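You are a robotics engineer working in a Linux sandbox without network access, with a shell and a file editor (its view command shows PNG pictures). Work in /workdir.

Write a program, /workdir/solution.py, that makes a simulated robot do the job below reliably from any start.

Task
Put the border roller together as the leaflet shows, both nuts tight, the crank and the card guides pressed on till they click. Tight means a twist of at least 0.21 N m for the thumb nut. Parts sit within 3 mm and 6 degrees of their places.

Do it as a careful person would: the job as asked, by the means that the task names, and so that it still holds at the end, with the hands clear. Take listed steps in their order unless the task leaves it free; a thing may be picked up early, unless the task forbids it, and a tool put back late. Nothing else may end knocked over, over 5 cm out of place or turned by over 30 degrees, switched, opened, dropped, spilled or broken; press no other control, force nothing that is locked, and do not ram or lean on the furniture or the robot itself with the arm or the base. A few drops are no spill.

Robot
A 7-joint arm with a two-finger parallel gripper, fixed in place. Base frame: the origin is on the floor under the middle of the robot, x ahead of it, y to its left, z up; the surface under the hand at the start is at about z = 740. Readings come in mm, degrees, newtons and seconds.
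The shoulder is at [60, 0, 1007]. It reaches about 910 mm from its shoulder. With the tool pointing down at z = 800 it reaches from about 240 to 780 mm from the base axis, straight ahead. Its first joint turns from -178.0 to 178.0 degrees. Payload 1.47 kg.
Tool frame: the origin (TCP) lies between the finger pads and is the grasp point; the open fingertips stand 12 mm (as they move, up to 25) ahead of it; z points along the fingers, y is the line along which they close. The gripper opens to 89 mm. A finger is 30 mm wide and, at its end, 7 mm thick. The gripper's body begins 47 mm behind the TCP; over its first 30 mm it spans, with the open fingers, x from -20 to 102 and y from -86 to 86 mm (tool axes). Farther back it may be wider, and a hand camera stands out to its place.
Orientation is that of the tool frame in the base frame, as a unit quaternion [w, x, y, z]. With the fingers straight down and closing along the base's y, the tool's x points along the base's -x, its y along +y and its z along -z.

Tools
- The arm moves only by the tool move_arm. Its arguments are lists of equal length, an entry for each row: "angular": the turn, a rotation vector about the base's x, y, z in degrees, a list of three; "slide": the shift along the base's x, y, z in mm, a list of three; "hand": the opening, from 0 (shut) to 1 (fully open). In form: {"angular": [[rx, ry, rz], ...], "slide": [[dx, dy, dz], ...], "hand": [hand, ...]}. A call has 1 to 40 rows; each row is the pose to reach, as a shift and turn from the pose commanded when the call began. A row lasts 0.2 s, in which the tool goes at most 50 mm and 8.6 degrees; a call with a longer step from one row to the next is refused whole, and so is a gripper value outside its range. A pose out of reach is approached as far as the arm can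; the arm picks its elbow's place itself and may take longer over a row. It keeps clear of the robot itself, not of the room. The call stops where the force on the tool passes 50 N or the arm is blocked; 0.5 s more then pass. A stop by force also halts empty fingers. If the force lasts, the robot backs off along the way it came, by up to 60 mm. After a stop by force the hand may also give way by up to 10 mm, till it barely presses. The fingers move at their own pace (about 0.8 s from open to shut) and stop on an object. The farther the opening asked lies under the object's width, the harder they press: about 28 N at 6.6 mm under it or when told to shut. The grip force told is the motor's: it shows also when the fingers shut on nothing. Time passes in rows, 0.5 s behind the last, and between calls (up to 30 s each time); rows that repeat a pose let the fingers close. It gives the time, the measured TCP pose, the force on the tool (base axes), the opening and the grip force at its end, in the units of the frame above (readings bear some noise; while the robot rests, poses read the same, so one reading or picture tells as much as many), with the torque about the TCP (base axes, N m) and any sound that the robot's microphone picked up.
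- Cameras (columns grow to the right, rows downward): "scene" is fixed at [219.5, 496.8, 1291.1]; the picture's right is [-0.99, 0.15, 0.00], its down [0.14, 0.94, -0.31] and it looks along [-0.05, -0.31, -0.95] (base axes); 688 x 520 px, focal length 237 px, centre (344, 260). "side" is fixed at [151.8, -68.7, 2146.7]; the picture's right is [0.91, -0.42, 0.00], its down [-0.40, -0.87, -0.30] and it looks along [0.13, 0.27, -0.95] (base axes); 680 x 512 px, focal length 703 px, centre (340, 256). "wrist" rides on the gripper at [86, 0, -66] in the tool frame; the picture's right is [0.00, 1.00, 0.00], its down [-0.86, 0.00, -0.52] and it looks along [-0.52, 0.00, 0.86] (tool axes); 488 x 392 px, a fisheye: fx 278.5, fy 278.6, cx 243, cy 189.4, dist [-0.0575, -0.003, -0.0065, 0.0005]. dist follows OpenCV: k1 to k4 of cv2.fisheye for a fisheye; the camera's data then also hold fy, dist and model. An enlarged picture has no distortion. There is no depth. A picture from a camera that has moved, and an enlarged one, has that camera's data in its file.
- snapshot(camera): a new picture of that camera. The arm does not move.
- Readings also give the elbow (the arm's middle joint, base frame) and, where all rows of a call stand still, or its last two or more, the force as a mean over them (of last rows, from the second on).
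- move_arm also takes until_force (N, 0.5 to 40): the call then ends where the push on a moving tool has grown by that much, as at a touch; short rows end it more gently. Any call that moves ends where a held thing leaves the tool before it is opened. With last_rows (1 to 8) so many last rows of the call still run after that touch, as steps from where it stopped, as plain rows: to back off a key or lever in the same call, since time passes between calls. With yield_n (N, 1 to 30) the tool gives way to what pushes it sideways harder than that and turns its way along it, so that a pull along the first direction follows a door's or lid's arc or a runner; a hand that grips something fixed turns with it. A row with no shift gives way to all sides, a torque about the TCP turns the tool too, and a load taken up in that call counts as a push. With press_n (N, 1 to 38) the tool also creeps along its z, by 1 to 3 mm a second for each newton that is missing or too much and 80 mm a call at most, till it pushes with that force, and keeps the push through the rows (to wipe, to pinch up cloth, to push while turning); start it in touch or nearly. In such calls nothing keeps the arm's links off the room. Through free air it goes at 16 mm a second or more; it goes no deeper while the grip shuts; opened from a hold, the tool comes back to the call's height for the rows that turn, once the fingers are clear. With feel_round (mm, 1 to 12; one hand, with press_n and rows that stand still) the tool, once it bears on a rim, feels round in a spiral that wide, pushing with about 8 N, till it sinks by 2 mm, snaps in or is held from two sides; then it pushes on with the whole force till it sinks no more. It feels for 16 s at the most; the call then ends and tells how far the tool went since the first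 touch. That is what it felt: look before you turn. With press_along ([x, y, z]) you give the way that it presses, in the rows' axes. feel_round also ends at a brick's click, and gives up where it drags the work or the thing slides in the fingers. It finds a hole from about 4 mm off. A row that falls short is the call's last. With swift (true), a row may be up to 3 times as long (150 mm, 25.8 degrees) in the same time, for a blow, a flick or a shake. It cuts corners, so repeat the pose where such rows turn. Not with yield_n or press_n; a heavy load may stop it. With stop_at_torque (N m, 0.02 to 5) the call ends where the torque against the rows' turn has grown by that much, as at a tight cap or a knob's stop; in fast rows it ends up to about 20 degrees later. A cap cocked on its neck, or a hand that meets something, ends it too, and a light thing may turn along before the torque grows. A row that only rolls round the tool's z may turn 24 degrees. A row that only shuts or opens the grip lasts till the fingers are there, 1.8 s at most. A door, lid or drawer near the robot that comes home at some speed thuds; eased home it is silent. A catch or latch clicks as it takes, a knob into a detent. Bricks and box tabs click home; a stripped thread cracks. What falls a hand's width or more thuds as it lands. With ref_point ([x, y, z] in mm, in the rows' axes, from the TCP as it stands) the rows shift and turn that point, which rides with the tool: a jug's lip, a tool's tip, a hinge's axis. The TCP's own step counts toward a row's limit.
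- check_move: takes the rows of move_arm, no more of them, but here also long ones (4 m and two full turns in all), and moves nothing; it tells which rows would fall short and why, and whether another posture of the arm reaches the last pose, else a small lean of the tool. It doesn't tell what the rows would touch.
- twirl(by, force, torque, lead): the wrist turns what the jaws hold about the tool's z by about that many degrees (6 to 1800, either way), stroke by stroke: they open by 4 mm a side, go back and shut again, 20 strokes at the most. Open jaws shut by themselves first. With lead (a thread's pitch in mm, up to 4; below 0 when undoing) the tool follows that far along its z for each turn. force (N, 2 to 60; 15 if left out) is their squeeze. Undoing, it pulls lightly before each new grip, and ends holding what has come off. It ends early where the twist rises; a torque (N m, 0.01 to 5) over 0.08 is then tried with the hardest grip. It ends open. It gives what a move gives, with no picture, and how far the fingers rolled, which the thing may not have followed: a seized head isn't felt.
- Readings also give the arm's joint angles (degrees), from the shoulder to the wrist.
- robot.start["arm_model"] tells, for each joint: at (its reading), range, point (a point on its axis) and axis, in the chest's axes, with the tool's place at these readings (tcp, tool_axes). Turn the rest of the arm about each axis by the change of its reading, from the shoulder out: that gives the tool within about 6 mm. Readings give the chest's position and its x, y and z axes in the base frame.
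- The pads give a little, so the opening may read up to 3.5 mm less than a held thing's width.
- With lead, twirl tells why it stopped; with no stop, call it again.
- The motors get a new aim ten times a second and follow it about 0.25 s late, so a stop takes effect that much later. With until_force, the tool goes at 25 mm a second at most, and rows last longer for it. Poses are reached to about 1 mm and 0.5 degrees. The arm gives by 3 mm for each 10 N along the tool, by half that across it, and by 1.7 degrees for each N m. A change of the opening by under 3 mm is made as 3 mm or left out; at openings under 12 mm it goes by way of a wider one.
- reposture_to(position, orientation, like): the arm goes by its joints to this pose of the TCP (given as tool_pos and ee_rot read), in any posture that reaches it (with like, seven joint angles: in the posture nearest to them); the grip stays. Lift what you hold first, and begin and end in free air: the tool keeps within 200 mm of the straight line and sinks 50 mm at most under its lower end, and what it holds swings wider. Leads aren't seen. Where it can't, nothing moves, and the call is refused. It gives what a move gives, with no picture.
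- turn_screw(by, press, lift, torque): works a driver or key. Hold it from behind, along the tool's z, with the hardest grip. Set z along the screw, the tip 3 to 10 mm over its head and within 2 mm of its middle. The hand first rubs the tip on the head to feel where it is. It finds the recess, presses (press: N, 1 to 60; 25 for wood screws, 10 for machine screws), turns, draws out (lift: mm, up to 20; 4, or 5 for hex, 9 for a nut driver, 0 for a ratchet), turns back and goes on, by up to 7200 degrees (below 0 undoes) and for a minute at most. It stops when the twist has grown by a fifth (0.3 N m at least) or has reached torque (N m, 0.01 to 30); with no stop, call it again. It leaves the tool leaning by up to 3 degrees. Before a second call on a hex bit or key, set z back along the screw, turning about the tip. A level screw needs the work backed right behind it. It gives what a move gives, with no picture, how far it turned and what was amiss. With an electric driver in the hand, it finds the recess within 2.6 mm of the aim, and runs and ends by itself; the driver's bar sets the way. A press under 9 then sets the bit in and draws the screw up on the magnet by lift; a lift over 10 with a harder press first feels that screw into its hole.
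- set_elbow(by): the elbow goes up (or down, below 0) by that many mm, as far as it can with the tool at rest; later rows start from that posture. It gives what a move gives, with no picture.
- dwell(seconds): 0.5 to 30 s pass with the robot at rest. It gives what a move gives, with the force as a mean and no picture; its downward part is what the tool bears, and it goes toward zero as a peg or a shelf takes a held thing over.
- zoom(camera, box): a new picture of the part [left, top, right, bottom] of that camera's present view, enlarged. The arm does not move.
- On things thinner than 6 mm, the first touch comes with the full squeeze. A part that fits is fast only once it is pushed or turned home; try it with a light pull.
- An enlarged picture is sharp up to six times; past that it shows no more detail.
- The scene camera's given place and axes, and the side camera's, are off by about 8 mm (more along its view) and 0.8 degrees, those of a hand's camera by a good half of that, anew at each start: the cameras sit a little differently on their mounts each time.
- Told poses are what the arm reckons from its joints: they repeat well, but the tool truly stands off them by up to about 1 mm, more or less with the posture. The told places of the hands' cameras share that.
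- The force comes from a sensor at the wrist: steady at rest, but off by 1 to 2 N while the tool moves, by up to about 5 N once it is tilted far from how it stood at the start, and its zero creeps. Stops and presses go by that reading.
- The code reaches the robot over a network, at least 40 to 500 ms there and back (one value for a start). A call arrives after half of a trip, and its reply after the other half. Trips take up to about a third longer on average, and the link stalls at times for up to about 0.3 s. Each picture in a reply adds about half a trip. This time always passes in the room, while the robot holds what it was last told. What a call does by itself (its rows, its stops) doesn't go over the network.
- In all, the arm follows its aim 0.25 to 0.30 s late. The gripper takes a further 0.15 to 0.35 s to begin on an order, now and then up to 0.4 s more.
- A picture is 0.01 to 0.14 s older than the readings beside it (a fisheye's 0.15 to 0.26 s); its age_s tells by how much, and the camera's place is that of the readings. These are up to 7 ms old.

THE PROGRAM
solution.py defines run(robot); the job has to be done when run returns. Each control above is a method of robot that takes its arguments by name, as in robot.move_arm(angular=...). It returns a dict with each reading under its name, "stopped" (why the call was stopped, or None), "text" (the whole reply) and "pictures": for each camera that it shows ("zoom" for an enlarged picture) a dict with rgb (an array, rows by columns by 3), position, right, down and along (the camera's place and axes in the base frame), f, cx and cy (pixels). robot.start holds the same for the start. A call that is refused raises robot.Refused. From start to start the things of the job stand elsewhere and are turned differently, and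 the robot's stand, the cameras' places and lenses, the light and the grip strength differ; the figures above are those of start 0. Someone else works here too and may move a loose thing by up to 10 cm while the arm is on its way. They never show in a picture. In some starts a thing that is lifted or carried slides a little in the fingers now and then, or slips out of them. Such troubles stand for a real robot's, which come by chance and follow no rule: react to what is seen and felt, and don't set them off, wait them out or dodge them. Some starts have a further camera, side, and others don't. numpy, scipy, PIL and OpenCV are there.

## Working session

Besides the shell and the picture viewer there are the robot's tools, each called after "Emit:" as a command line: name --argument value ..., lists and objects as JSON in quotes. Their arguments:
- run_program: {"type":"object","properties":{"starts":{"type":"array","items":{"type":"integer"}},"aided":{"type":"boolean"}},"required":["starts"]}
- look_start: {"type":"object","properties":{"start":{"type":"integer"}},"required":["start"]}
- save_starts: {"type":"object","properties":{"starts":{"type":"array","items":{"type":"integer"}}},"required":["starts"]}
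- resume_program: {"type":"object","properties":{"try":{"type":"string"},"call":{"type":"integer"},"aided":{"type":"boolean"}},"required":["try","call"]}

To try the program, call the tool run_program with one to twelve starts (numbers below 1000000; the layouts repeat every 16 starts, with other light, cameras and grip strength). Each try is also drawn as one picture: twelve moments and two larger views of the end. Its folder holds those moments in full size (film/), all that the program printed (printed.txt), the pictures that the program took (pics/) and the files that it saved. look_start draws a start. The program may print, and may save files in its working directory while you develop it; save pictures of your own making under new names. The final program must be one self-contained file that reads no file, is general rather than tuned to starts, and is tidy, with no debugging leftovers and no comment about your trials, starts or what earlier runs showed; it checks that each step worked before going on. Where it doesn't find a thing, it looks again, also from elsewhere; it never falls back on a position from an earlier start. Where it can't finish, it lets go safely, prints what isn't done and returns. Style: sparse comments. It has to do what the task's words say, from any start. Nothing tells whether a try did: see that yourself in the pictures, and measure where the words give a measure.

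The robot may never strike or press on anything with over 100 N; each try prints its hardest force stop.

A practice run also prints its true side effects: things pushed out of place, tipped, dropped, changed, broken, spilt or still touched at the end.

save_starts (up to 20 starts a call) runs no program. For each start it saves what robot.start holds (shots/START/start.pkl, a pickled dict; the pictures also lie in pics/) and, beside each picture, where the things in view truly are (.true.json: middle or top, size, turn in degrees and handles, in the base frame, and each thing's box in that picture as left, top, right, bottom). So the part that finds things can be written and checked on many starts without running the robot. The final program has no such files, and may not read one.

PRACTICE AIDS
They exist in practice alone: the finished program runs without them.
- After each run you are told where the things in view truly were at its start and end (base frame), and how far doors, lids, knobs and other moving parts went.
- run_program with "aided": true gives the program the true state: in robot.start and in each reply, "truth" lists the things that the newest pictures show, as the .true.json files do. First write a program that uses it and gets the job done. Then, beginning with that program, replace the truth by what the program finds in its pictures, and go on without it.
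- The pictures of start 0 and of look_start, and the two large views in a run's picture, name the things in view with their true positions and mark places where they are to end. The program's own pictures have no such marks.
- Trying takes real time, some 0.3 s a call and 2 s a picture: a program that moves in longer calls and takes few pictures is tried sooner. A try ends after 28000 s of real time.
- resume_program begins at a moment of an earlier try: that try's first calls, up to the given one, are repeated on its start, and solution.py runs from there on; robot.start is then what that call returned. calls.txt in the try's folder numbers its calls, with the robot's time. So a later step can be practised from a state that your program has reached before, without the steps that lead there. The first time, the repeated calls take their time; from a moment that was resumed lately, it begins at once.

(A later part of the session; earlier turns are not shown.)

```bash
cd /workdir/dev && cat p3_vis.py
```

```text
# ---------------------------------------------------------------- pictures

def contrast(change):
    """The strength of a change in tones; one of colour counts more than one of brightness."""
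    grey = change.mean(-1, keepdims=True)
    return np.sqrt(grey[..., 0] ** 2 + 3 * ((change - grey) ** 2).sum(-1))


class View:
    """A picture with its camera. `frame` is the camera's pose: x right, y down, z along."""

    def __init__(self, picture, tool=None, width=0.0):
        self.rgb = np.asarray(picture['rgb'])
        self.f = np.array([picture['f'], picture.get('fy', picture['f'])], float)
        self.c = np.array([picture['cx'], picture['cy']], float)
        self.dist = np.array(picture['dist'], float) if picture.get('model') == 'fisheye' else None
        if self.dist is None:
            self.c -= 0.5
        axes = np.column_stack([picture[k] for k in ('right', 'down', 'along')])
        self.frame = self.told = pose(picture['position'], Rotation.from_matrix(axes).as_matrix())
        self.tool, self.screens = tool, [] if tool is None else [(hand(width, False), tool)]
        self.size = np.array(self.rgb.shape[1::-1])
        self.tones = cv2.GaussianBlur(np.log(self.rgb.astype(np.float32) + 25), (0, 0), 0.9)
        self.grain = np.median(contrast(np.gradient(self.tones[::4], axis=1)) * np.exp(self.tones[::4].mean(2)))

    def mounted(self, mount):
        """The camera's pose, given its place in the tool and the turn of its axes from the told ones."""
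        R = self.tool[:3, :3]
        return pose(apply(self.tool, mount[:3]), rot(R @ mount[3:], 1) @ self.told[:3, :3])

    def pixels(self, points):
        """The pixels of points given in the camera's axes."""
        if self.dist is None:
            return points[..., :2] / np.maximum(points[..., 2:], 1e-3) * self.f + self.c
        r = np.maximum(np.hypot(points[..., 0], points[..., 1]), 1e-9)
        t = np.minimum(np.arctan2(r, points[..., 2]), 1.45)
        bent = t * np.polyval([*self.dist[::-1], 1], t * t)
        return points[..., :2] * (bent / r)[..., None] * self.f + self.c

    def project(self, points):
        return self.pixels(apply(inv(self.frame), points))

    def rays(self, pixels):
        q = (np.asarray(pixels, float) - self.c) / self.f
        if self.dist is None:
            return unit(np.concatenate([q, np.ones_like(q[..., :1])], -1)) @ self.frame[:3, :3].T
        bent = np.maximum(np.linalg.norm(q, axis=-1, keepdims=True), 1e-9)
        t = bent
        for _ in range(8):
            t = np.minimum(bent / np.polyval([*self.dist[::-1], 1], t * t), 1.45)
        return np.concatenate([q / bent * np.sin(t), np.cos(t)], -1) @ self.frame[:3, :3].T

    def onto(self, pixels, height):
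        d, eye = self.rays(pixels), self.frame[:3, 3]
        return eye + d * ((height - eye[2]) / np.minimum(d[..., 2:], -1e-3))

    def shows(self, pixels, margin=2):
        return ((pixels >= margin) & (pixels < self.size - 1 - margin)).all(-1)

    def sample(self, image, pixels):
        q = pixels.astype(np.float32)
        return cv2.remap(image, q[..., 0], q[..., 1], cv2.INTER_LINEAR, borderMode=cv2.BORDER_REPLICATE)

    def blocked(self, points, screens, slack=0.3):
        hidden = np.zeros(len(points), bool)
        for shape, T in [*self.screens, *screens]:
            K = inv(T)
            hidden |= shape.hides(apply(K, self.frame[:3, 3]), apply(K, points), slack)
        return hidden


class Edges:
    """A shape's edges in one view, each matched with the likeliest edge in the picture."""

    def __init__(self, view, shape, T, span, screens=()):
        M = inv(view.frame) @ T
        eye = inv(M)[:3, 3]
        self.view, self.scale = view, np.linalg.norm(shape.vertices - eye, axis=1).mean() / view.f[0]
        edges, t = shape.outline(eye, np.clip(4 * self.scale, 0.7, shape.radius / 8))
        a, b = (shape.vertices[shape.ends[edges, k]] for k in (0, 1))
        points = a + (b - a) * t[:, None]
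        px = view.pixels(apply(M, points))
        keep = view.shows(px, 4) & (apply(M, points)[:, 2] > 20)
        own = shape.drawn[edges]
        keep[keep] = ~np.where(own[keep], shape.hides(eye, points[keep] + 1.5 * shape.left[edges[keep]]),
                               shape.hides(eye, points[keep]))
        keep[keep] = ~view.blocked(apply(T, points[keep]), screens)
        self.edges, self.t, self.points, px = edges[keep], t[keep], points[keep], px[keep]
        self.count = len(px)
        if not self.count:
            return
        ahead = unit(view.pixels(apply(M, self.points + 0.1 * unit(b - a)[keep])) - px)
        self.normal = ahead[:, ::-1] * [1, -1]
        n = int(np.clip(span / self.scale, 3, 70)) + 1
        s = np.arange(-n, n + 1)
        line = px[:, None] + s[:, None] * self.normal[:, None]
        profile = sum(view.sample(view.tones, line + k * ahead[:, None]) for k in (-2, 0, 2)) / 3
        power = contrast(np.gradient(profile, axis=1))
        peak = (power[:, 1:-1] >= power[:, :-2]) & (power[:, 1:-1] > power[:, 2:])
        merit = peak * np.minimum(power[:, 1:-1], 0.12) ** 0.8 * np.exp(-1.2 * (s[1:-1] / n) ** 2)
        k, rows = merit.argmax(1) + 1, np.arange(len(px))
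        before, best, after = power[rows, k - 1], power[rows, k], power[rows, k + 1]
        shift = s[k] + np.clip(0.5 * (before - after) / np.minimum(before - 2 * best + after, -1e-9), -1, 1)
        self.target = px + shift[:, None] * self.normal
        noise = 2 * view.grain * np.exp(-profile[rows, k].mean(1))
        self.trust = np.clip((best - np.maximum(noise, 0.008)) / 0.025, 0, 1) * peak[rows, k - 1]

    def errors(self, T, frame=None):
        """How far (mm, across the line of sight) each edge stands off its match."""
        M = inv(self.view.frame if frame is None else frame) @ T
        return ((self.view.pixels(apply(M, self.points)) - self.target) * self.normal).sum(1) * self.scale


def fit(views, shape, T, loose, span=4.0, screens=(), axes=None):
    """Refine a pose on the pictures' edges; returns it with the share of its edges that were found in place.

    `loose` is how far it may be off along and about `axes` (those of the room at its middle if left out).
    """
    first = pose(apply(T, shape.middle)) if axes is None else axes
    A, K, loose, share = first, inv(first) @ T, np.array(loose, float), 0.0
    for span in np.geomspace(span, 0.6, int(3 * np.log(span / 0.6)) + 2):
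        found = [e for e in (Edges(v, shape, A @ K, span, screens) for v in views) if e.count]
        if sum(e.count for e in found) < 15:
            return T, 0.0
        trust = np.concatenate([e.trust for e in found])
        grain = np.concatenate([np.full(e.count, e.scale) for e in found])
        width = np.maximum(0.35 * span, 0.7 * grain)

        def errors(P):
            return np.concatenate([e.errors(P @ K) for e in found])

        r = errors(A)
        J = np.column_stack([(errors(A @ step(d)) - r) * 100 for d in np.eye(6) / 100])
        d, before = np.zeros(6), offset(first, A)
        for _ in range(6):
            w = trust / (1 + ((r + J @ d) / width) ** 2) ** 2 / (6 * width ** 2)
            d = -np.linalg.solve((J.T * w) @ J + np.diag(loose ** -2), (J.T * w) @ r + before / loose ** 2)
        A = A @ step(d)
        share = float(np.mean((np.abs(errors(A)) < np.maximum(0.4, 0.8 * grain)) & (trust > 0.1)))
    return A @ K, share


def search(views, shape, T, loose, span, screens=()):
    """Like fit, from several places round the pose until one suits well."""
    best = (T, 0.0)
    for shift in [0 * Z, *ring(span, 0, n=6)]:
        best = max(best, fit(views, shape, shifted(T, shift), loose, span, screens), key=lambda f: f[1])
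        if best[1] > 0.78:
            break
    return best


def stub_contrast(views, T):
    """How clearly a rod shows beyond a roller's journal at +x; 1 is the dividing line."""
    seen = []
    for view in views:
        across = unit(np.cross(T[:3, 0], T[:3, 3] - view.frame[:3, 3]))
        grid = apply(T, np.outer(np.linspace(68, 79, 12), X))[:, None] + np.outer(np.linspace(-5.5, 5.5, 23), across)
        pixels = view.project(grid)
        if view.shows(pixels).all() and view.blocked(grid.reshape(-1, 3), [(PLAIN.shape, T)]).mean() < 0.1:
            seen.append(np.abs(np.diff(np.median(view.sample(view.tones, pixels), axis=0), axis=0)).sum())
    return min(seen, default=1.0)


def stub_first(views, T):
    """The dotted roller's pose, turned so that its +x end is the one with the stub for the crank."""
    return max((T, T @ turn(Z, 180)), key=lambda T: stub_contrast(views, T))


def fit_part(views, kind, T, loose, span, screens=()):
    shape = PLAIN.shape if kind is DOTTED else kind.shape
    T, share = fit(views, shape, T, loose, span, screens)
    for moves in kind.lookalikes():
        others = [fit(views, shape, kind.tidy(T) @ move, loose, span, screens) for move in moves[1:]]
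        T, share = max([(T, share)] + others, key=lambda f: f[1])
    return stub_first(views, T) if kind is DOTTED else T, share


def colour_share(view, kind, T, screens):
    """How much of a part's place shows its colour."""
    points = apply(T, kind.coloured.skin)
    pixels = view.project(points)
    pixels = pixels[view.shows(pixels) & ~view.blocked(points, [*screens, (kind.shape, T)])]
    if len(pixels) < 8:
        return 0.0
    rgb = view.sample(cv2.GaussianBlur(view.rgb.astype(np.float32), (0, 0), 1.5), pixels[None])
    h, s, v = cv2.cvtColor(rgb, cv2.COLOR_RGB2HSV)[0].T
    hue = dict(red=0, yellow=48, teal=182, purple=290).get(kind.colour.split()[0])
    if hue is None:
        return float(np.mean(s * v < 0.22 * v + 8))
    return float(np.mean((np.abs(wrap(h - hue)) < (24 if hue < 90 else 42)) & (s > (0.25 if hue < 90 else 0.08))))


def calibrate(views, poses, mount, floor=None):
    """The hand camera's mounting and the base's pose, from views in which the base was fitted one by one."""
    found = [Edges(view, BASE.shape, T, 0.8) for view, T in zip(views, poses)]

    def errors(x):
        T = poses[0] @ step(x[6:])
        edges = [e.errors(T, e.view.mounted(mount + x[:6])) * e.trust for e in found]
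        level = [] if floor is None else np.tile([T[2, 3] - floor, 80 * T[2, 0], 80 * T[2, 1]], 200)
        return np.concatenate(edges + [x[:6] / [30, 30, 30, 3, 3, 3], level])

    x = least_squares(errors, np.zeros(12), loss='soft_l1', f_scale=0.3).x
    return mount + x[:6], poses[0] @ step(x[6:]), float(np.median(np.abs(errors(x))))
```

```bash
cd /workdir/dev && cat p4_find.py p5_arm.py
```

```text
def disc(radius):
    return cv2.getStructuringElement(cv2.MORPH_ELLIPSE, (2 * radius + 1,) * 2)


def closed(mask, radius):
    return cv2.morphologyEx(mask.astype(np.uint8), cv2.MORPH_CLOSE, disc(radius))


def colour_masks(rgb, seen):
    """Sort pixels by colour, against the mat: the darkest grey that is widespread."""
    smooth = cv2.GaussianBlur(rgb, (0, 0), 1.0)
    pixels = smooth[seen][::7] + 1
    pixels = pixels[np.ptp(pixels, axis=1) < 0.3 * pixels.max(1)]
    level, grey = np.log(pixels.mean(1)), np.float32(100)
    for middle in np.arange(3.4, 5.5, 0.04):
        if np.sum(np.abs(level - middle) < 0.15) > 0.2 * len(level):
            grey = np.median(pixels[np.abs(level - middle - 0.15) < 0.3], axis=0)
            break
    h, s, v = cv2.split(cv2.cvtColor(smooth / grey, cv2.COLOR_RGB2HSV))
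    lit = v > 0.22
    dy, dx = np.gradient(np.log(smooth.mean(2) + 25))
    (yy, xy), xx = np.gradient(dy), np.gradient(dx, axis=1)
    spots = np.clip((xx + yy) / 2 - np.hypot((xx - yy) / 2, xy) - 0.002, 0, 0.006) * ((s < 0.3) & (v > 0.4))
    spots = cv2.GaussianBlur(spots, (0, 0), 4)
    pits = cv2.GaussianBlur(v, (0, 0), 1.5)
    pits = (pits < 0.62 * cv2.morphologyEx(pits, cv2.MORPH_CLOSE, disc(7))).astype(np.uint8)
    plain = cv2.erode((((s < 0.25) | ~lit) & (v < 1.6)).astype(np.uint8), disc(8))
    _, _, stats, centres = cv2.connectedComponentsWithStats(pits)
    knobs = np.zeros_like(pits)
    for (_, _, w, d, area), (x, y) in zip(stats[1:], centres[1:].round().astype(int)):
        if area > 20 and max(w, d) < 15 and plain[y, x]:
            cv2.circle(knobs, (x, y), 16, 1, -1)
    yellow = lit & (h > 33.5) & (h < 70) & (s > np.where(smooth.max(2) > 235, 0.24, 0.42))
    white, black = (s < 0.17) & (v > 1.55), (v < 0.58) & ((s < 0.25) | ~lit)
    masks = {
        'seen': seen,
        'knob': knobs > 0,
        'purple': lit & (h > 258) & (h < 322) & (s > 0.22),
        'lilac': lit & (h > 255) & (h < 335) & (s > np.where(v > 1.2, 0.07, 0.16)),
        'red': lit & ((h < 15) | (h > 352)) & (s > 0.55),
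        'teal': lit & (h > 160) & (h < 210) & (s > 0.3),
        'aqua': lit & (h > 150) & (h < 215) & (s > np.where(v > 1.2, 0.12, 0.22)),
        'yellow': yellow,
        'brass': closed(yellow, 6),
        'wood': lit & (h > 12) & (h < 33.5) & (s > 0.35),
        'white': white,
        'chalk': white & (np.hypot(dx, dy) < 0.008),
        'black': black,
        'soot': closed(black, 4),
        'mat': (s < 0.17) & (v > 0.55) & (v < 1.38),
        'dotted': cv2.erode(spots, disc(3)) > max(4e-4, 3 * np.median(np.r_[spots[seen], 0]))}
    return {name: (mask & seen).astype(np.uint8) for name, mask in masks.items()}


class Chart:
    """A view redrawn on a level plane just over the floor, one pixel to the mm, and sorted by colour."""

    def __init__(self, view, floor, screens=()):
        self.view, self.floor, self.screens, self.height = view, floor, screens, floor + 10
        self.eye = view.frame[:3, 3]
        middle = view.onto(view.c, self.height)[:2]
        spread = view.onto(np.array(list(product((0, 0.5, 1), repeat=2))) * view.size, self.height)[:, :2]
        self.corner = np.maximum(spread.min(0), middle - 500).round()
        size = ((np.minimum(spread.max(0), middle + 500) - self.corner) // 4 * 4 + 4).astype(int)
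        grid = self.place(np.dstack(np.meshgrid(np.arange(size[0]), np.arange(size[1]))))
        pixels, coarse = view.project(grid), grid[2::4, 2::4]
        hidden = view.blocked(coarse.reshape(-1, 3), screens).reshape(coarse.shape[:2]).astype(np.uint8)
        self.seen = view.shows(pixels) & (cv2.dilate(hidden, disc(1)).repeat(4, 0).repeat(4, 1) == 0)
        grain = np.linalg.norm([*middle, self.height] - self.eye) / view.f[0]
        self.rgb = view.sample(cv2.GaussianBlur(view.rgb.astype(np.float32), (0, 0), 0.4 / grain), pixels)
        self.masks = colour_masks(self.rgb, self.seen)

    def place(self, cells):
        return np.concatenate([cells + self.corner, np.full((*np.shape(cells)[:-1], 1), self.height)], -1)

    def cells(self, points):
        d = points - self.eye
        return self.eye[:2] + d[..., :2] * (self.height - self.eye[2]) / np.minimum(d[..., 2:], -1) - self.corner

    def shadow(self, shape, T, corner=(0, 0), size=None):
        """The pixels that a shape covers."""
        mask = np.zeros(self.seen.shape if size is None else (size, size), np.uint8)
        for solid in shape.solids:
            outline = cv2.convexHull(((self.cells(apply(T, solid)) - corner) * 16).astype(np.int32))
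            cv2.fillConvexPoly(mask, outline, 1, shift=4)
        return mask

    def room(self, colour, points):
        """How far a colour reaches round each of these points."""
        room = cv2.distanceTransform(np.pad(closed(self.masks[colour], 2), 1), cv2.DIST_L2, 3)
        cells = (self.cells(points).round().astype(int) + 1).clip(0, np.array(room.shape[::-1]) - 1)
        return room[cells[:, 1], cells[:, 0]]

    def erase(self, colours, shape, T):
        for colour in colours:
            self.masks[colour] &= 1 - cv2.dilate(self.shadow(shape, T), disc(1))

    def holds(self, thing):
        """Whether all of a thing's place is in view."""
        cells = self.cells(apply(thing.T, thing.kind.shape.vertices)).round().astype(int)
        return ((cells >= 0) & (cells < self.seen.shape[::-1])).all() and self.seen[cells[:, 1], cells[:, 0]].all()

    def guesses(self, kind, signed, blob):
        """Poses at rest whose outline suits a blob of colour, best first."""
        x, y, w, h = blob
        centre, half = np.array([x + w // 2, y + h // 2]), int(1.5 * kind.coloured.radius) + 10
        margin = half + 8
        window = np.pad(signed, margin + 1)[y:y + h + 2 * margin, x:x + w + 2 * margin]
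        found, stride = [], 6 if kind.coloured.radius > 40 else 12
        for rest, R in enumerate(kind.rests):
            round_from_above = kind.spin is not None and abs(R[2] @ kind.spin) > 0.9
            for yaw in range(0, 1 if round_from_above else 180 if len(kind.twins) > 1 and not rest else 360, stride):
                T = kind.lying(rest, yaw, [*(centre + self.corner), self.floor])
                T = shifted(T, [*(centre - self.cells(apply(T, kind.coloured.middle))), 0])
                inside = self.shadow(kind.coloured, T, centre - half, 2 * half + 1)
                rim = cv2.dilate(inside, disc(5)) - cv2.dilate(inside, disc(1))
                stencil = (inside / inside.sum() - rim / rim.sum()).astype(np.float32) / 2
                _, score, _, at = cv2.minMaxLoc(cv2.matchTemplate(window, stencil, cv2.TM_CCORR))
                shift = np.add(at, (x, y)) - 9 - centre
                shift = shift * (self.eye[2] - apply(T, kind.coloured.middle)[2]) / (self.eye[2] - self.height)
                found.append((score, rest, yaw, shifted(T, [*shift, 0])))
        found.sort(key=lambda g: -g[0] - 0.12 * (g[1] == 0))
        best = []
        for guess in found:
            if guess[0] > max(0.4, found[0][0] - 0.15) and all(
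                    other[1] != guess[1] or abs(wrap(other[2] - guess[2])) > 40 for other in best):
                best.append(guess)
        return [(score, T) for score, _, _, T in best[:6]]

    def blobs(self, kind, mask):
        """Patches of colour, with their holes filled, that are of about this kind's size."""
        sizes = np.sort(kind.coloured.high - kind.coloured.low)
        least, mask = 0.35 * sizes[0] * sizes[2], closed(mask, 1)
        outlines = cv2.findContours(mask, cv2.RETR_EXTERNAL, cv2.CHAIN_APPROX_SIMPLE)[0]
        if kind is BASE:
            outlines = [cv2.convexHull(outline) for outline in outlines]
        for outline in outlines:
            if cv2.contourArea(outline) < 60 * least:
                cv2.drawContours(mask, [outline], 0, 1, -1)
        _, labels, stats, _ = cv2.connectedComponentsWithStats(cv2.morphologyEx(mask, cv2.MORPH_OPEN, disc(1)))
        return [labels == i for i in 1 + np.flatnonzero((stats[1:, 4] > least) & (stats[1:, 4] < 60 * least))]

    def find(self, kind, least=0.25):
        """The things of a kind that lie in view."""
        things, blobs = [], []
        for colour in kind.colour.split():
            blobs += [(blob, blob) for blob in self.blobs(kind, self.masks[colour])
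                      if all((blob & other).sum() < 0.88 * (blob | other).sum() for other, _ in blobs)]
        while blobs:
            (blob, whole), fits = blobs.pop(), []
            signed = np.where(blob, 1, np.where(whole, 0.3, np.where(self.seen, -1, -0.2))).astype(np.float32)
            around = (cv2.dilate(whole.astype(np.uint8), disc(14)) > 0) & ~whole
            lifts = [0] + [CRADLE] * (kind in (PLAIN, DOTTED)) + [-MAT] * int(self.masks['mat'][around].mean() < 0.5)
            for (score, T), lift in product(self.guesses(kind, signed, cv2.boundingRect(blob.astype(np.uint8))), lifts):
                ray = kind.middle(T) - self.eye
                T, share = fit([self.view], kind.shape, shifted(T, ray * lift / ray[2]), LYING, 5, self.screens)
                fits.append((share * score * (0.9 if kind.rest_of(T)[0] else 1), share, T))
            merit, share, T = max(fits, key=lambda f: f[0], default=(0, 0, None))
            if merit > 0.15 and kind.lookalikes():
                T, better = fit_part([self.view], kind, T, LYING, 4, self.screens)
                merit *= better / share
            if merit > least:
                things.append(Thing(kind, T, merit))
                rest = blob & (cv2.dilate(self.shadow(kind.shape, T), disc(3)) == 0)
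                if rest.sum() < 0.9 * blob.sum():
                    blobs += [(part, whole) for part in self.blobs(kind, rest.astype(np.uint8))]
        return things

    def find_leaflet(self, origin, toward):
        """The leaflet's pose, from its white foot on the mat."""
        contrast = np.pad((self.masks['white'].astype(np.float32) - self.masks['mat'])[1:-1, 1:-1], 1)
        stencil = np.full((14, 122), -1, np.float32)
        stencil[7:, 8:-8] = 1
        grid = np.dstack([*np.meshgrid(np.arange(-520.0, 520, 4), np.arange(300.0, 900, 4)), np.zeros((150, 260))])
        found = []
        for yaw in np.arange(-50, 51, 1.5) + toward - 90:
            T = pose([*origin[:2], self.floor], rot(Z, yaw))
            match = cv2.matchTemplate(self.view.sample(contrast, self.cells(apply(T, grid))), stencil, cv2.TM_CCORR)
            _, score, _, (i, j) = cv2.minMaxLoc(match)
            found.append((score / stencil.size, T @ pose(grid[j + 7, i + 61] - 2 * (X + Y))))
        score, T = max(found, key=lambda f: f[0])
        return T if score > 0.5 else None
# ---------------------------------------------------------------- the arm

DOWN = np.diag([-1.0, 1.0, -1.0])
FULL_WIDTH = 88.7


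def turns(axes, radians):
    """Rotation matrices about one axis for many angles."""
    K = np.cross(np.eye(3), axes)
    s, c = np.sin(radians)[:, None, None], np.cos(radians)[:, None, None]
    return np.eye(3) + s * K + (1 - c) * (K @ K)


class Kinematics:
    def __init__(self, start):
        model = start['arm_model']
        chest = pose(start['chest position'], np.array(start['chest axes'], float).T)
        self.at, self.range = np.array(model['at']), np.array(model['range'])
        self.points, self.axes = apply(chest, model['point']), unit(np.array(model['axis']) @ chest[:3, :3].T)
        self.tool = tool_pose(start)
        self.shoulder = self.points[0]

    def forward(self, q):
        """Tool poses, joint places and joint axes for rows of joint angles."""
        T = np.tile(np.eye(4), (len(q), 1, 1))
        points, axes = np.empty((2, len(q), 7, 3))
        for i in range(7):
            points[:, i] = T[:, :3, :3] @ self.points[i] + T[:, :3, 3]
            axes[:, i] = T[:, :3, :3] @ self.axes[i]
            link = np.tile(np.eye(4), (len(q), 1, 1))
            link[:, :3, :3] = turns(self.axes[i], np.radians(q[:, i] - self.at[i]))
            link[:, :3, 3] = self.points[i] - link[:, :3, :3] @ self.points[i]
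            T = T @ link
        return T @ self.tool, points, axes

    def solve(self, goals, like=None):
        """Elbow-up joint angles for tool poses, and whether each pose is reached."""
        goals = np.asarray(goals)
        if like is None:
            wrist = goals[:, :3, 3] - 200 * goals[:, :3, 2] - self.shoulder
            q = np.tile([0.0, 20, 0, 95, 0, 75, 0], (len(goals), 1))
            q[:, 0] = np.degrees(np.arctan2(wrist[:, 1], wrist[:, 0]))
            D = self.forward(q)[0][:, :3, :3].transpose(0, 2, 1) @ goals[:, :3, :3]
            q[:, 6] = np.degrees(np.arctan2(D[:, 1, 0] - D[:, 0, 1], D[:, 0, 0] + D[:, 1, 1]))
        else:
            q = np.tile(np.asarray(like, float), (len(goals), 1))
        low, high = self.range[:, 0] + 4, self.range[:, 1] - 4
        low[3] = 32
        for k in range(45):
            q = np.clip(q, low, high)
            T, points, axes = self.forward(q)
            spin = Rotation.from_matrix(goals[:, :3, :3] @ T[:, :3, :3].transpose(0, 2, 1)).as_rotvec()
            error = np.c_[(goals[:, :3, 3] - T[:, :3, 3]) / 300, spin]
            J = np.concatenate([np.cross(axes, T[:, None, :3, 3] - points) / 300, axes], 2).transpose(0, 2, 1)
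            for _ in range(2):
                inverse = J.transpose(0, 2, 1) @ np.linalg.inv(J @ J.transpose(0, 2, 1) + 2e-3 * np.eye(6))
                pull = np.zeros_like(q)
                pull[:, 2] = -0.4 * np.radians(q[:, 2]) * (k < 25)
                dq = pull + (inverse @ (error - (J @ pull[..., None])[..., 0])[..., None])[..., 0]
                J = J * ~(((q <= low) & (dq < 0)) | ((q >= high) & (dq > 0)))[:, None]
            q = q + np.degrees(dq) * np.minimum(1, 0.4 / np.abs(dq).max(1, keepdims=True).clip(1e-9))
        return np.clip(q, low, high), np.abs(error).max(1) < 0.003


def tool_pose(reading):
    w, x, y, z = reading['ee_rot']
    return pose(reading['tool_pos'], Rotation.from_quat([x, y, z, w]).as_matrix())


class Mishap(Exception):
    """Something went otherwise than planned; the step is taken up again from a fresh look."""


class Stuck(Exception):
    """The job cannot go on."""


class Arm:
    def __init__(self, robot):
        self.robot, self.reading, self.kin = robot, robot.start, Kinematics(robot.start)
        self.opening, self.gripped, self.sounds = 1.0, None, []
        self.lens = View(robot.start['pictures']['wrist'])
        self.camera = inv(self.T) @ self.lens.told
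        self.mount = np.r_[self.camera[:3, 3], 0, 0, 0]

    @property
    def T(self):
        return tool_pose(self.reading)

    @property
    def width(self):
        return self.reading['width']

    @property
    def force(self):
        return np.array(self.reading['contact_force'])

    @property
    def joints(self):
        return np.array(self.reading['joint angles'])

    def call(self, control, **arguments):
        self.reading = getattr(self.robot, control)(**arguments)
        self.sounds += str(self.reading.get('heard') or '').replace(',', ' ').split()
        if self.gripped and self.width < self.gripped - min(6, self.gripped / 2):
            self.gripped = None
            raise Mishap('the part slipped out of the fingers')
        return self.reading['stopped']

    def rows(self, poses, **options):
        T = self.T
        return self.call('move_arm', slide=[(P[:3, 3] - T[:3, 3]).tolist() for P in poses],
                         angular=[rotvec(P[:3, :3] @ T[:3, :3].T).tolist() for P in poses],
                         hand=[self.opening] * len(poses), **options)

    def line(self, goal, pace=30.0, **options):
        """Straight to a pose at `pace` mm a row; returns why it stopped short, if it did."""
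        far, turned = apart(self.T, goal)
        n = int(np.clip(np.ceil(max(far / pace, turned / 7)), 1, 38))
        return self.rows([between(self.T, goal, min(i / n, 1)) for i in range(1, n + (1 if options else 3))], **options)

    def go(self, goal, pace=30.0):
        for _ in range(2):
            stopped = self.line(goal, pace)
            if stopped:
                raise Mishap(f'the arm was stopped ({stopped})')
            if reach(self.T, goal) < 5:
                return
        raise Mishap('the arm does not get there')

    def settle(self, goal):
        """As near to a pose as the motors' steps of 1 mm and half a degree allow."""
        for _ in range(3):
            T = self.T
            shift, turned = goal[:3, 3] - T[:3, 3], rotvec(goal[:3, :3] @ T[:3, :3].T)
            if np.abs(shift).max() < 0.58 and np.abs(turned).max() < 0.33:
                break
            self.go(pose(T[:3, 3] + shift.round(), rot((2 * turned).round() / 2, 1) @ T[:3, :3]))

    def feel(self, shift, force, pace=5.0):
        """Shift the tool until something is touched; returns whether it was."""
        return bool(self.line(shifted(self.T, shift), pace, until_force=force))

    def rise(self, by):
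        if by > 1:
            self.line(shifted(self.T, by * Z), 15)

    def jaws(self, width):
        before, self.gripped, self.opening = self.opening, None, min(1.0, width / FULL_WIDTH)
        if self.opening != before:
            self.rows([self.T] * 2)

    def grip(self, width):
        """Shut the fingers; returns whether they hold something of that width."""
        self.jaws(0)
        if -4.5 < self.width - width < 1.5:
            self.gripped = self.width
        return self.gripped is not None

    def swing_to(self, goal, q):
        """By the joints, in short stretches so that the path is the one that was checked."""
        start = self.joints
        n = int(np.ceil(max(abs(q[0] - start[0]) / 45, np.abs(q - start).max() / 100, 1)))
        for i in range(1, n + 1):
            like = start + (q - start) * i / n
            P = goal if i == n else self.kin.forward(like[None])[0][0]
            x, y, z, w = Rotation.from_matrix(P[:3, :3]).as_quat()
            try:
                stopped = self.call('reposture_to', position=P[:3, 3].tolist(), orientation=[w, x, y, z], like=like.tolist())
            except self.robot.Refused:
                path = start + (q - start) * np.linspace(i - 1, i, 21)[1:, None] / n
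                stopped = self.rows(list(self.kin.forward(path)[0]))
            if stopped:
                raise Mishap(f'the arm was stopped on its way ({stopped})')

    def aim(self, point, distance, yaw, elevation):
        """The tool pose from which the hand camera looks at a point."""
        R = rot(Z, yaw) @ rot(Y, elevation - 90 + angle(self.camera[:3, 2], Z)) @ DOWN
        return pose(point - R @ (self.mount[:3] + distance * self.camera[:3, 2]), R)

    def view(self, box=None):
        if box is None:
            picture = self.robot.snapshot(camera='wrist')['pictures']['wrist']
        else:
            picture = self.robot.zoom(camera='wrist', box=[round(float(v)) for v in box])['pictures']['zoom']
        view = View(picture, self.T, self.width)
        view.frame = view.mounted(self.mount)
        return view

    def view_of(self, points, margin):
        """An enlarged picture of those points that the hand does not hide."""
        local = apply(inv(self.T @ pose(self.mount[:3], self.camera[:3, :3])), points)
        pixels = self.lens.pixels(local).clip(0, self.lens.size * [1, 0.8])
        half = np.ptp(pixels, axis=0).max() / 2 + margin * self.lens.f[0] / np.linalg.norm(local, axis=1).mean()
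        half = round(np.clip(half, 42, 135))
        middle = np.clip((pixels.min(0) + pixels.max(0)) / 2, half, self.lens.size - half).round()
        return self.view([*(middle - half), *(middle + half)])
```

```bash
cd /workdir/dev && cat p6_bench.py
```

```text
# ---------------------------------------------------------------- the bench: what lies where, and free ways

class Bench:
    def __init__(self, robot):
        self.arm = Arm(robot)
        self.floor, self.base, self.leaflet = 740 + MAT, None, None
        self.things, self.clutter, self.mounted, self.charts = [], [], [], []
        self.held, self.held_width, self.held_rest = None, 0.0, 0
        self.doubts, self.barred, self.searches = [], [], 0

    def fixed(self):
        items = [(kind.shape, self.base @ T) for kind, T in self.mounted]
        return items + [(shape, T) for shape, T in ((BASE.shape, self.base), (LEAFLET, self.leaflet)) if T is not None]

    def in_hand(self):
        return [(self.held.kind.shape, self.arm.T @ self.held.T)] if self.held else []

    def obstacles(self, but=None, clutter=True):
        things = [(thing.kind.shape, thing.T) for thing in self.things if thing is not but and thing.sure]
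        return things + self.fixed() + self.clutter * clutter

    def clear(self, T, width, margin, obstacles, load=None, floor=None):
        """Whether the hand, and what it holds, keeps a margin from the floor and the obstacles."""
        points = apply(T, hand(width).skin)
        if points[:, 2].min() < (self.floor + margin if floor is None else floor):
            return False
        if load is not None:
            points = np.vstack([points, apply(T @ load.T, load.kind.shape.skin)])
        return not touching(points, obstacles, margin)

    def postures(self, poses):
        """Joint angles for tool poses, and how awkward each is (infinite if out of the question)."""
        kin = self.arm.kin
        q, reached = kin.solve(poses)
        room = np.minimum(q - kin.range[:, 0], kin.range[:, 1] - q).min(1)
        cost = np.abs(q[:, 2]) / 20 + np.maximum(0, 30 - room) / 6 + np.maximum(0, -15 - q[:, 1]) / 6
        cost += np.maximum(0, 50 - q[:, 3]) / 6
        for i, joints in enumerate(kin.forward(q)[1]):
            links = np.vstack([np.linspace(joints[3], joints[5], 8), np.linspace(joints[5], apply(poses[i], -200 * Z), 3)])
            if not reached[i] or room[i] < 7 or links[:, 2].min() < self.floor + 90 or not self.roomy(links):
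                cost[i] = np.inf
        return q, cost

    def easiest(self, poses, lifts, allowed, extra=0.0):
        """Of tool poses, the one of least cost that is reachable and allowed at all these heights over it."""
        if not len(poses):
            return None, np.inf
        lifted = [[shifted(T, lift * Z) for lift in lifts] for T in poses]
        cost = self.postures([T for row in lifted for T in (row[0], row[-1])])[1].reshape(-1, 2).max(1) + extra
        for i in np.argsort(cost):
            if np.isfinite(cost[i]) and all(allowed(T) for T in lifted[i]):
                return poses[i], cost[i]
        return None, np.inf

    def roomy(self, links):
        if self.leaflet is None:
            return True
        local = apply(inv(self.leaflet), links)
        return np.abs(local[:, 0]).max() < 500 and not LEAFLET.touches(local, 65)

    def travel(self, goal, opening=None):
        """To a tool pose by a way that is clear of all that is known."""
        arm, obstacles = self.arm, self.obstacles()
        if opening is not None:
            arm.jaws(opening)
        width, start = arm.width, arm.T

        def free(path, margin):
            return all(self.clear(P, width, margin, obstacles, self.held) for P in path)

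        def straight(A, B):
            far, turned = apart(A, B)
            n = int(max(far / 12, turned / 4)) + 1
            return free([between(A, B, i / n) for i in range(1, n)], 2)

        def via(T, height, radius):
            out = (T[:3, 3] - arm.kin.shoulder) * [1, 1, 0]
            inward = np.clip(np.linalg.norm(out), 300, radius) - np.linalg.norm(out)
            return shifted(T, unit(out) * inward + Z * max(0, self.floor + height - T[2, 3]))

        q, cost = self.postures([goal])
        if not np.isfinite(cost[0]):
            raise Mishap('a pose is out of reach')
        if np.abs(q[0] - arm.joints).max() < 25 and straight(start, goal):
            return arm.go(goal)
        for height, radius in ((0, 900), (110, 700), (160, 680), (160, 560), (220, 500), (300, 440)):
            A, B = (via(T, height, radius) if height else T for T in (start, goal))
            ((qa,), reached), ((qb,), cost) = arm.kin.solve([A], arm.joints), self.postures([B])
            if not (np.isfinite(cost[0]) and (reached[0] or not height) and straight(start, A) and straight(B, goal)):
                continue
            n = int(np.abs((qb - qa) * [3, 3, 2, 2, 1, 1, 1]).max() / 8) + 2
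            if free(arm.kin.forward(np.linspace(qa, qb, n))[0], 15):
                if reach(A, start) > 1:
                    arm.go(A)
                arm.swing_to(B, qb)
                return arm.go(goal)
        raise Mishap('there is no free way')

    def vantage(self, point, distance, yaw, elevation):
        """The reachable pose nearest to the one asked for from which the camera looks at a point."""
        options = list(product((0, 30, -30, 60, -60, 100, -100, 140, -140, 180), (0, 15, -15, 30, -30), (0, 80)))
        options = [o for o in options if 35 <= elevation + o[1] <= 110]
        obstacles = self.obstacles()
        poses = [self.arm.aim(point, distance + d, yaw + y, elevation + e) for y, e, d in options]
        T, _ = self.easiest(poses, (0,), lambda T: self.clear(T, FULL_WIDTH, 18, obstacles, self.held),
                            [abs(y) / 30 + abs(e) / 10 + d / 25 for y, e, d in options])
        if T is None:
            raise Mishap('a place cannot be looked at')
        return T

    def bearing(self, point):
        return heading(point - self.arm.kin.shoulder)

    def overlook(self, point, distance=400):
        self.travel(self.vantage(point, distance, self.bearing(point) + 180, 95))

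    def find_base(self):
        """Look down on the bench, first where the fixed camera shows purple, until the base is seen."""
        arm = self.arm
        scene = View(arm.robot.start['pictures']['scene'])
        h, s, v = cv2.split(cv2.cvtColor(cv2.GaussianBlur(scene.rgb, (0, 0), 1).astype(np.float32), cv2.COLOR_RGB2HSV))
        purple = np.argwhere((h > 258) & (h < 330) & (s > 0.25) & (v > 25))[:, ::-1]
        first = self.bearing(np.median(scene.onto(purple, self.floor), axis=0) if len(purple) > 50 else arm.T[:3, 3])
        for aside, out in ((0, 490), (0, 580), (25, 530), (-25, 530), (55, 490), (-55, 490)):
            point = np.r_[arm.kin.shoulder[:2], self.floor] + rot(Z, first + aside) @ [out, 0, 0]
            self.overlook(point)
            chart = Chart(arm.view(), self.floor)
            bases = [base for base in chart.find(BASE) if base.merit > 0.35]
            self.leaflet = chart.find_leaflet(arm.kin.shoulder, first + aside)
            if bases and self.leaflet is not None:
                T = max(bases, key=lambda base: base.merit).T
                x, y, _ = apply(inv(self.leaflet), T[:3, 3])
                if abs(x) < 350 and -420 < y < -50:
                    self.base = T
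                    return chart.view
        raise Mishap('the base is not to be seen')

    def calibrate(self, attempt):
        """Find the base, then measure it and the camera's mounting from all round."""
        arm, views, first = self.arm, [], self.find_base()
        for yaw, elevation in ((180, 90), (110, 52), (40, 70), (250, 52), (320, 75), (200, 60)):
            middle = apply(self.base, 35 * Z)
            self.travel(self.vantage(middle, 270, self.bearing(middle) + yaw + 15 * attempt, elevation))
            views.append(arm.view_of(apply(self.base, BASE.shape.vertices), 12))
        fits = [search([view], BASE.shape, self.base, (10, 10, 6, 1, 1, 3), 12) for view in views]
        good = [(view, T) for view, (T, share) in zip(views, fits) if share > 0.55]
        if len(good) < 4:
            raise Mishap('the base was not seen well')
        mount, T, error = calibrate(*zip(*good), arm.mount)
        log('cal', [round(f[1], 2) for f in fits], mount, T[:3, 3], error)
        if error > 0.45:
            raise Mishap('the views of the base do not agree')
        self.base = T
        floor = self.touch_deck() - DECK
        mount, T, error = calibrate(*zip(*good), mount, floor)
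        if error > 0.45:
            raise Mishap('the views of the base do not agree')
        for view in (first, *views):
            view.frame = view.mounted(mount)
        leaflet = Chart(first, floor).find_leaflet(arm.kin.shoulder, heading(self.leaflet[:, 1]))
        self.leaflet = self.leaflet if leaflet is None else leaflet
        T = max((fit(views, BASE.shape, T @ turn(Z, yaw), (1, 1, 1, 0.2, 0.2, 0.5), 1.5) for yaw in (0, 180)),
                key=lambda f: f[1])[0]
        arm.mount, self.floor, self.base = mount, floor, pose([*T[:2, 3], floor], rot(Z, heading(T[:, 0])))

    def touch_deck(self):
        """The height of the base's top, felt with the shut fingers."""
        arm, frame = self.arm, pose(self.base[:3, 3], rot(Z, heading(self.base[:, 0])))
        poses = [frame @ grip_pose((0, i * 62, DECK + 8), j * X, -Z, 0, 0) for i in SIDES for j in SIDES]
        above, _ = self.easiest(poses, (0, 60, 110), lambda T: self.clear(T, 0, 4, self.obstacles()))
        if above is None:
            raise Mishap('the base is out of reach')
        self.travel(shifted(above, 110 * Z))
        arm.jaws(0)
        arm.go(shifted(above, 25 * Z))
        if not arm.feel(-50 * Z, 2, 1.5):
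            raise Mishap('the base was not felt')
        height = arm.T[2, 3] - finger_reach(0)
        arm.rise(110)
        arm.jaws(FULL_WIDTH)
        return height

    def check_base(self, span=3.0):
        """Measure the base from where the arm stands; returns whether it is about where it was."""
        view = self.arm.view_of(apply(self.base, BASE.shape.vertices), 5)
        screens = [(kind.shape, self.base @ T) for kind, T in self.mounted] + self.in_hand()
        T, share = fit([view], BASE.shape, self.base, (span, span, 0.1, 0.03, 0.03, span / 3), span, screens)
        log('base', round(share, 2), offset(self.base, T))
        note(BASE, [view], T, 'base')
        if share > 0.45:
            self.base = pose([*T[:2, 3], self.floor], rot(Z, heading(T[:, 0])))
        return share > 0.45

    def refind_base(self):
        """Look down on the base, and for it if it was moved."""
        for aside in (0, 60, -60):
            self.travel(self.vantage(apply(self.base, 20 * Z), 370, self.bearing(self.base[:3, 3]) + 180 + aside, 85))
            if self.check_base(5):
                return
            was = self.base
            for base in Chart(self.arm.view(), self.floor, self.in_hand()).find(BASE):
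                T = min((base.T @ turn(Z, yaw) for yaw in (0, 180)), key=lambda T: apart(T, was)[1])
                self.base = pose([*T[:2, 3], self.floor], rot(Z, heading(T[:, 0])))
                if self.check_base(10) and self.check_base():
                    return
            self.base = was
        raise Mishap('the base is not to be seen')

    def survey(self, attempt=0):
        """Look over the whole bench and list the loose parts."""
        arm, found, self.charts = self.arm, [], []
        arm.jaws(FULL_WIDTH)
        rounds = ([(-270, -250), (-270, -40), (0, -90), (270, -40), (270, -250), (0, -290)],
                  [(440, -280), (420, 0), (140, -60), (140, -260), (-140, -260), (-140, -60), (-420, 0), (-440, -280)])
        for place in rounds[attempt % 2]:
            self.overlook(apply(self.leaflet, [*place, 0]), 380 - 25 * (attempt % 3))
            self.charts.append(Chart(arm.view([118, 50, 368, 300]), self.floor, self.fixed()))
        self.things, self.clutter = [], []
        for chart in self.charts:
            found += self.detect(chart)
            self.note_clutter(chart)
        self.take_stock(found)

    def wanted(self, kind):
        return KIT[kind] - sum(mounted is kind for mounted, _ in self.mounted)

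    def detect(self, chart, kinds=KIT):
        return [thing for kind in kinds if self.wanted(kind) for thing in chart.find(kind)]

    def take_stock(self, found):
        """Add the best of overlapping finds to the list of things."""
        for thing in sorted(found, key=lambda thing: -thing.merit * thing.kind.shape.radius ** 0.3):
            others = [(other.kind.shape, other.T) for other in self.things]
            core = (thing.middle + 3 * apply(thing.T, thing.kind.shape.skin)) / 4
            if not touching(core, others, 0) and self.within_reach(thing.middle):
                thing.sure = sum(other.kind is thing.kind for other in self.things) < self.wanted(thing.kind)
                self.things.append(thing)

    def within_reach(self, point):
        return 170 < np.linalg.norm((point - self.arm.kin.shoulder)[:2]) < 950

    def note_clutter(self, chart):
        """Wooden things are obstacles as high as the roller cradle."""
        wood = closed(cv2.morphologyEx(chart.masks['wood'], cv2.MORPH_OPEN, disc(2)), 8)
        for contour in cv2.findContours(wood, cv2.RETR_EXTERNAL, cv2.CHAIN_APPROX_SIMPLE)[0]:
            frame = cv2.minAreaRect(contour)
            if 20 < min(frame[1]) and max(frame[1]) < 170 and cv2.contourArea(contour) > 900:
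                corners = chart.place(cv2.boxPoints(frame))
                height = 28 if min(frame[1]) > 60 else 15
                self.clutter.append((Shape([np.vstack([corners - 10 * Z, corners + (height - 10) * Z])]), np.eye(4)))


def touching(points, obstacles, margin):
    for shape, T in obstacles:
        near = points[((points - apply(T, shape.middle)) ** 2).sum(1) < (shape.radius + margin) ** 2]
        if len(near) and shape.touches(apply(inv(T), near), margin):
            return True
    return False
```

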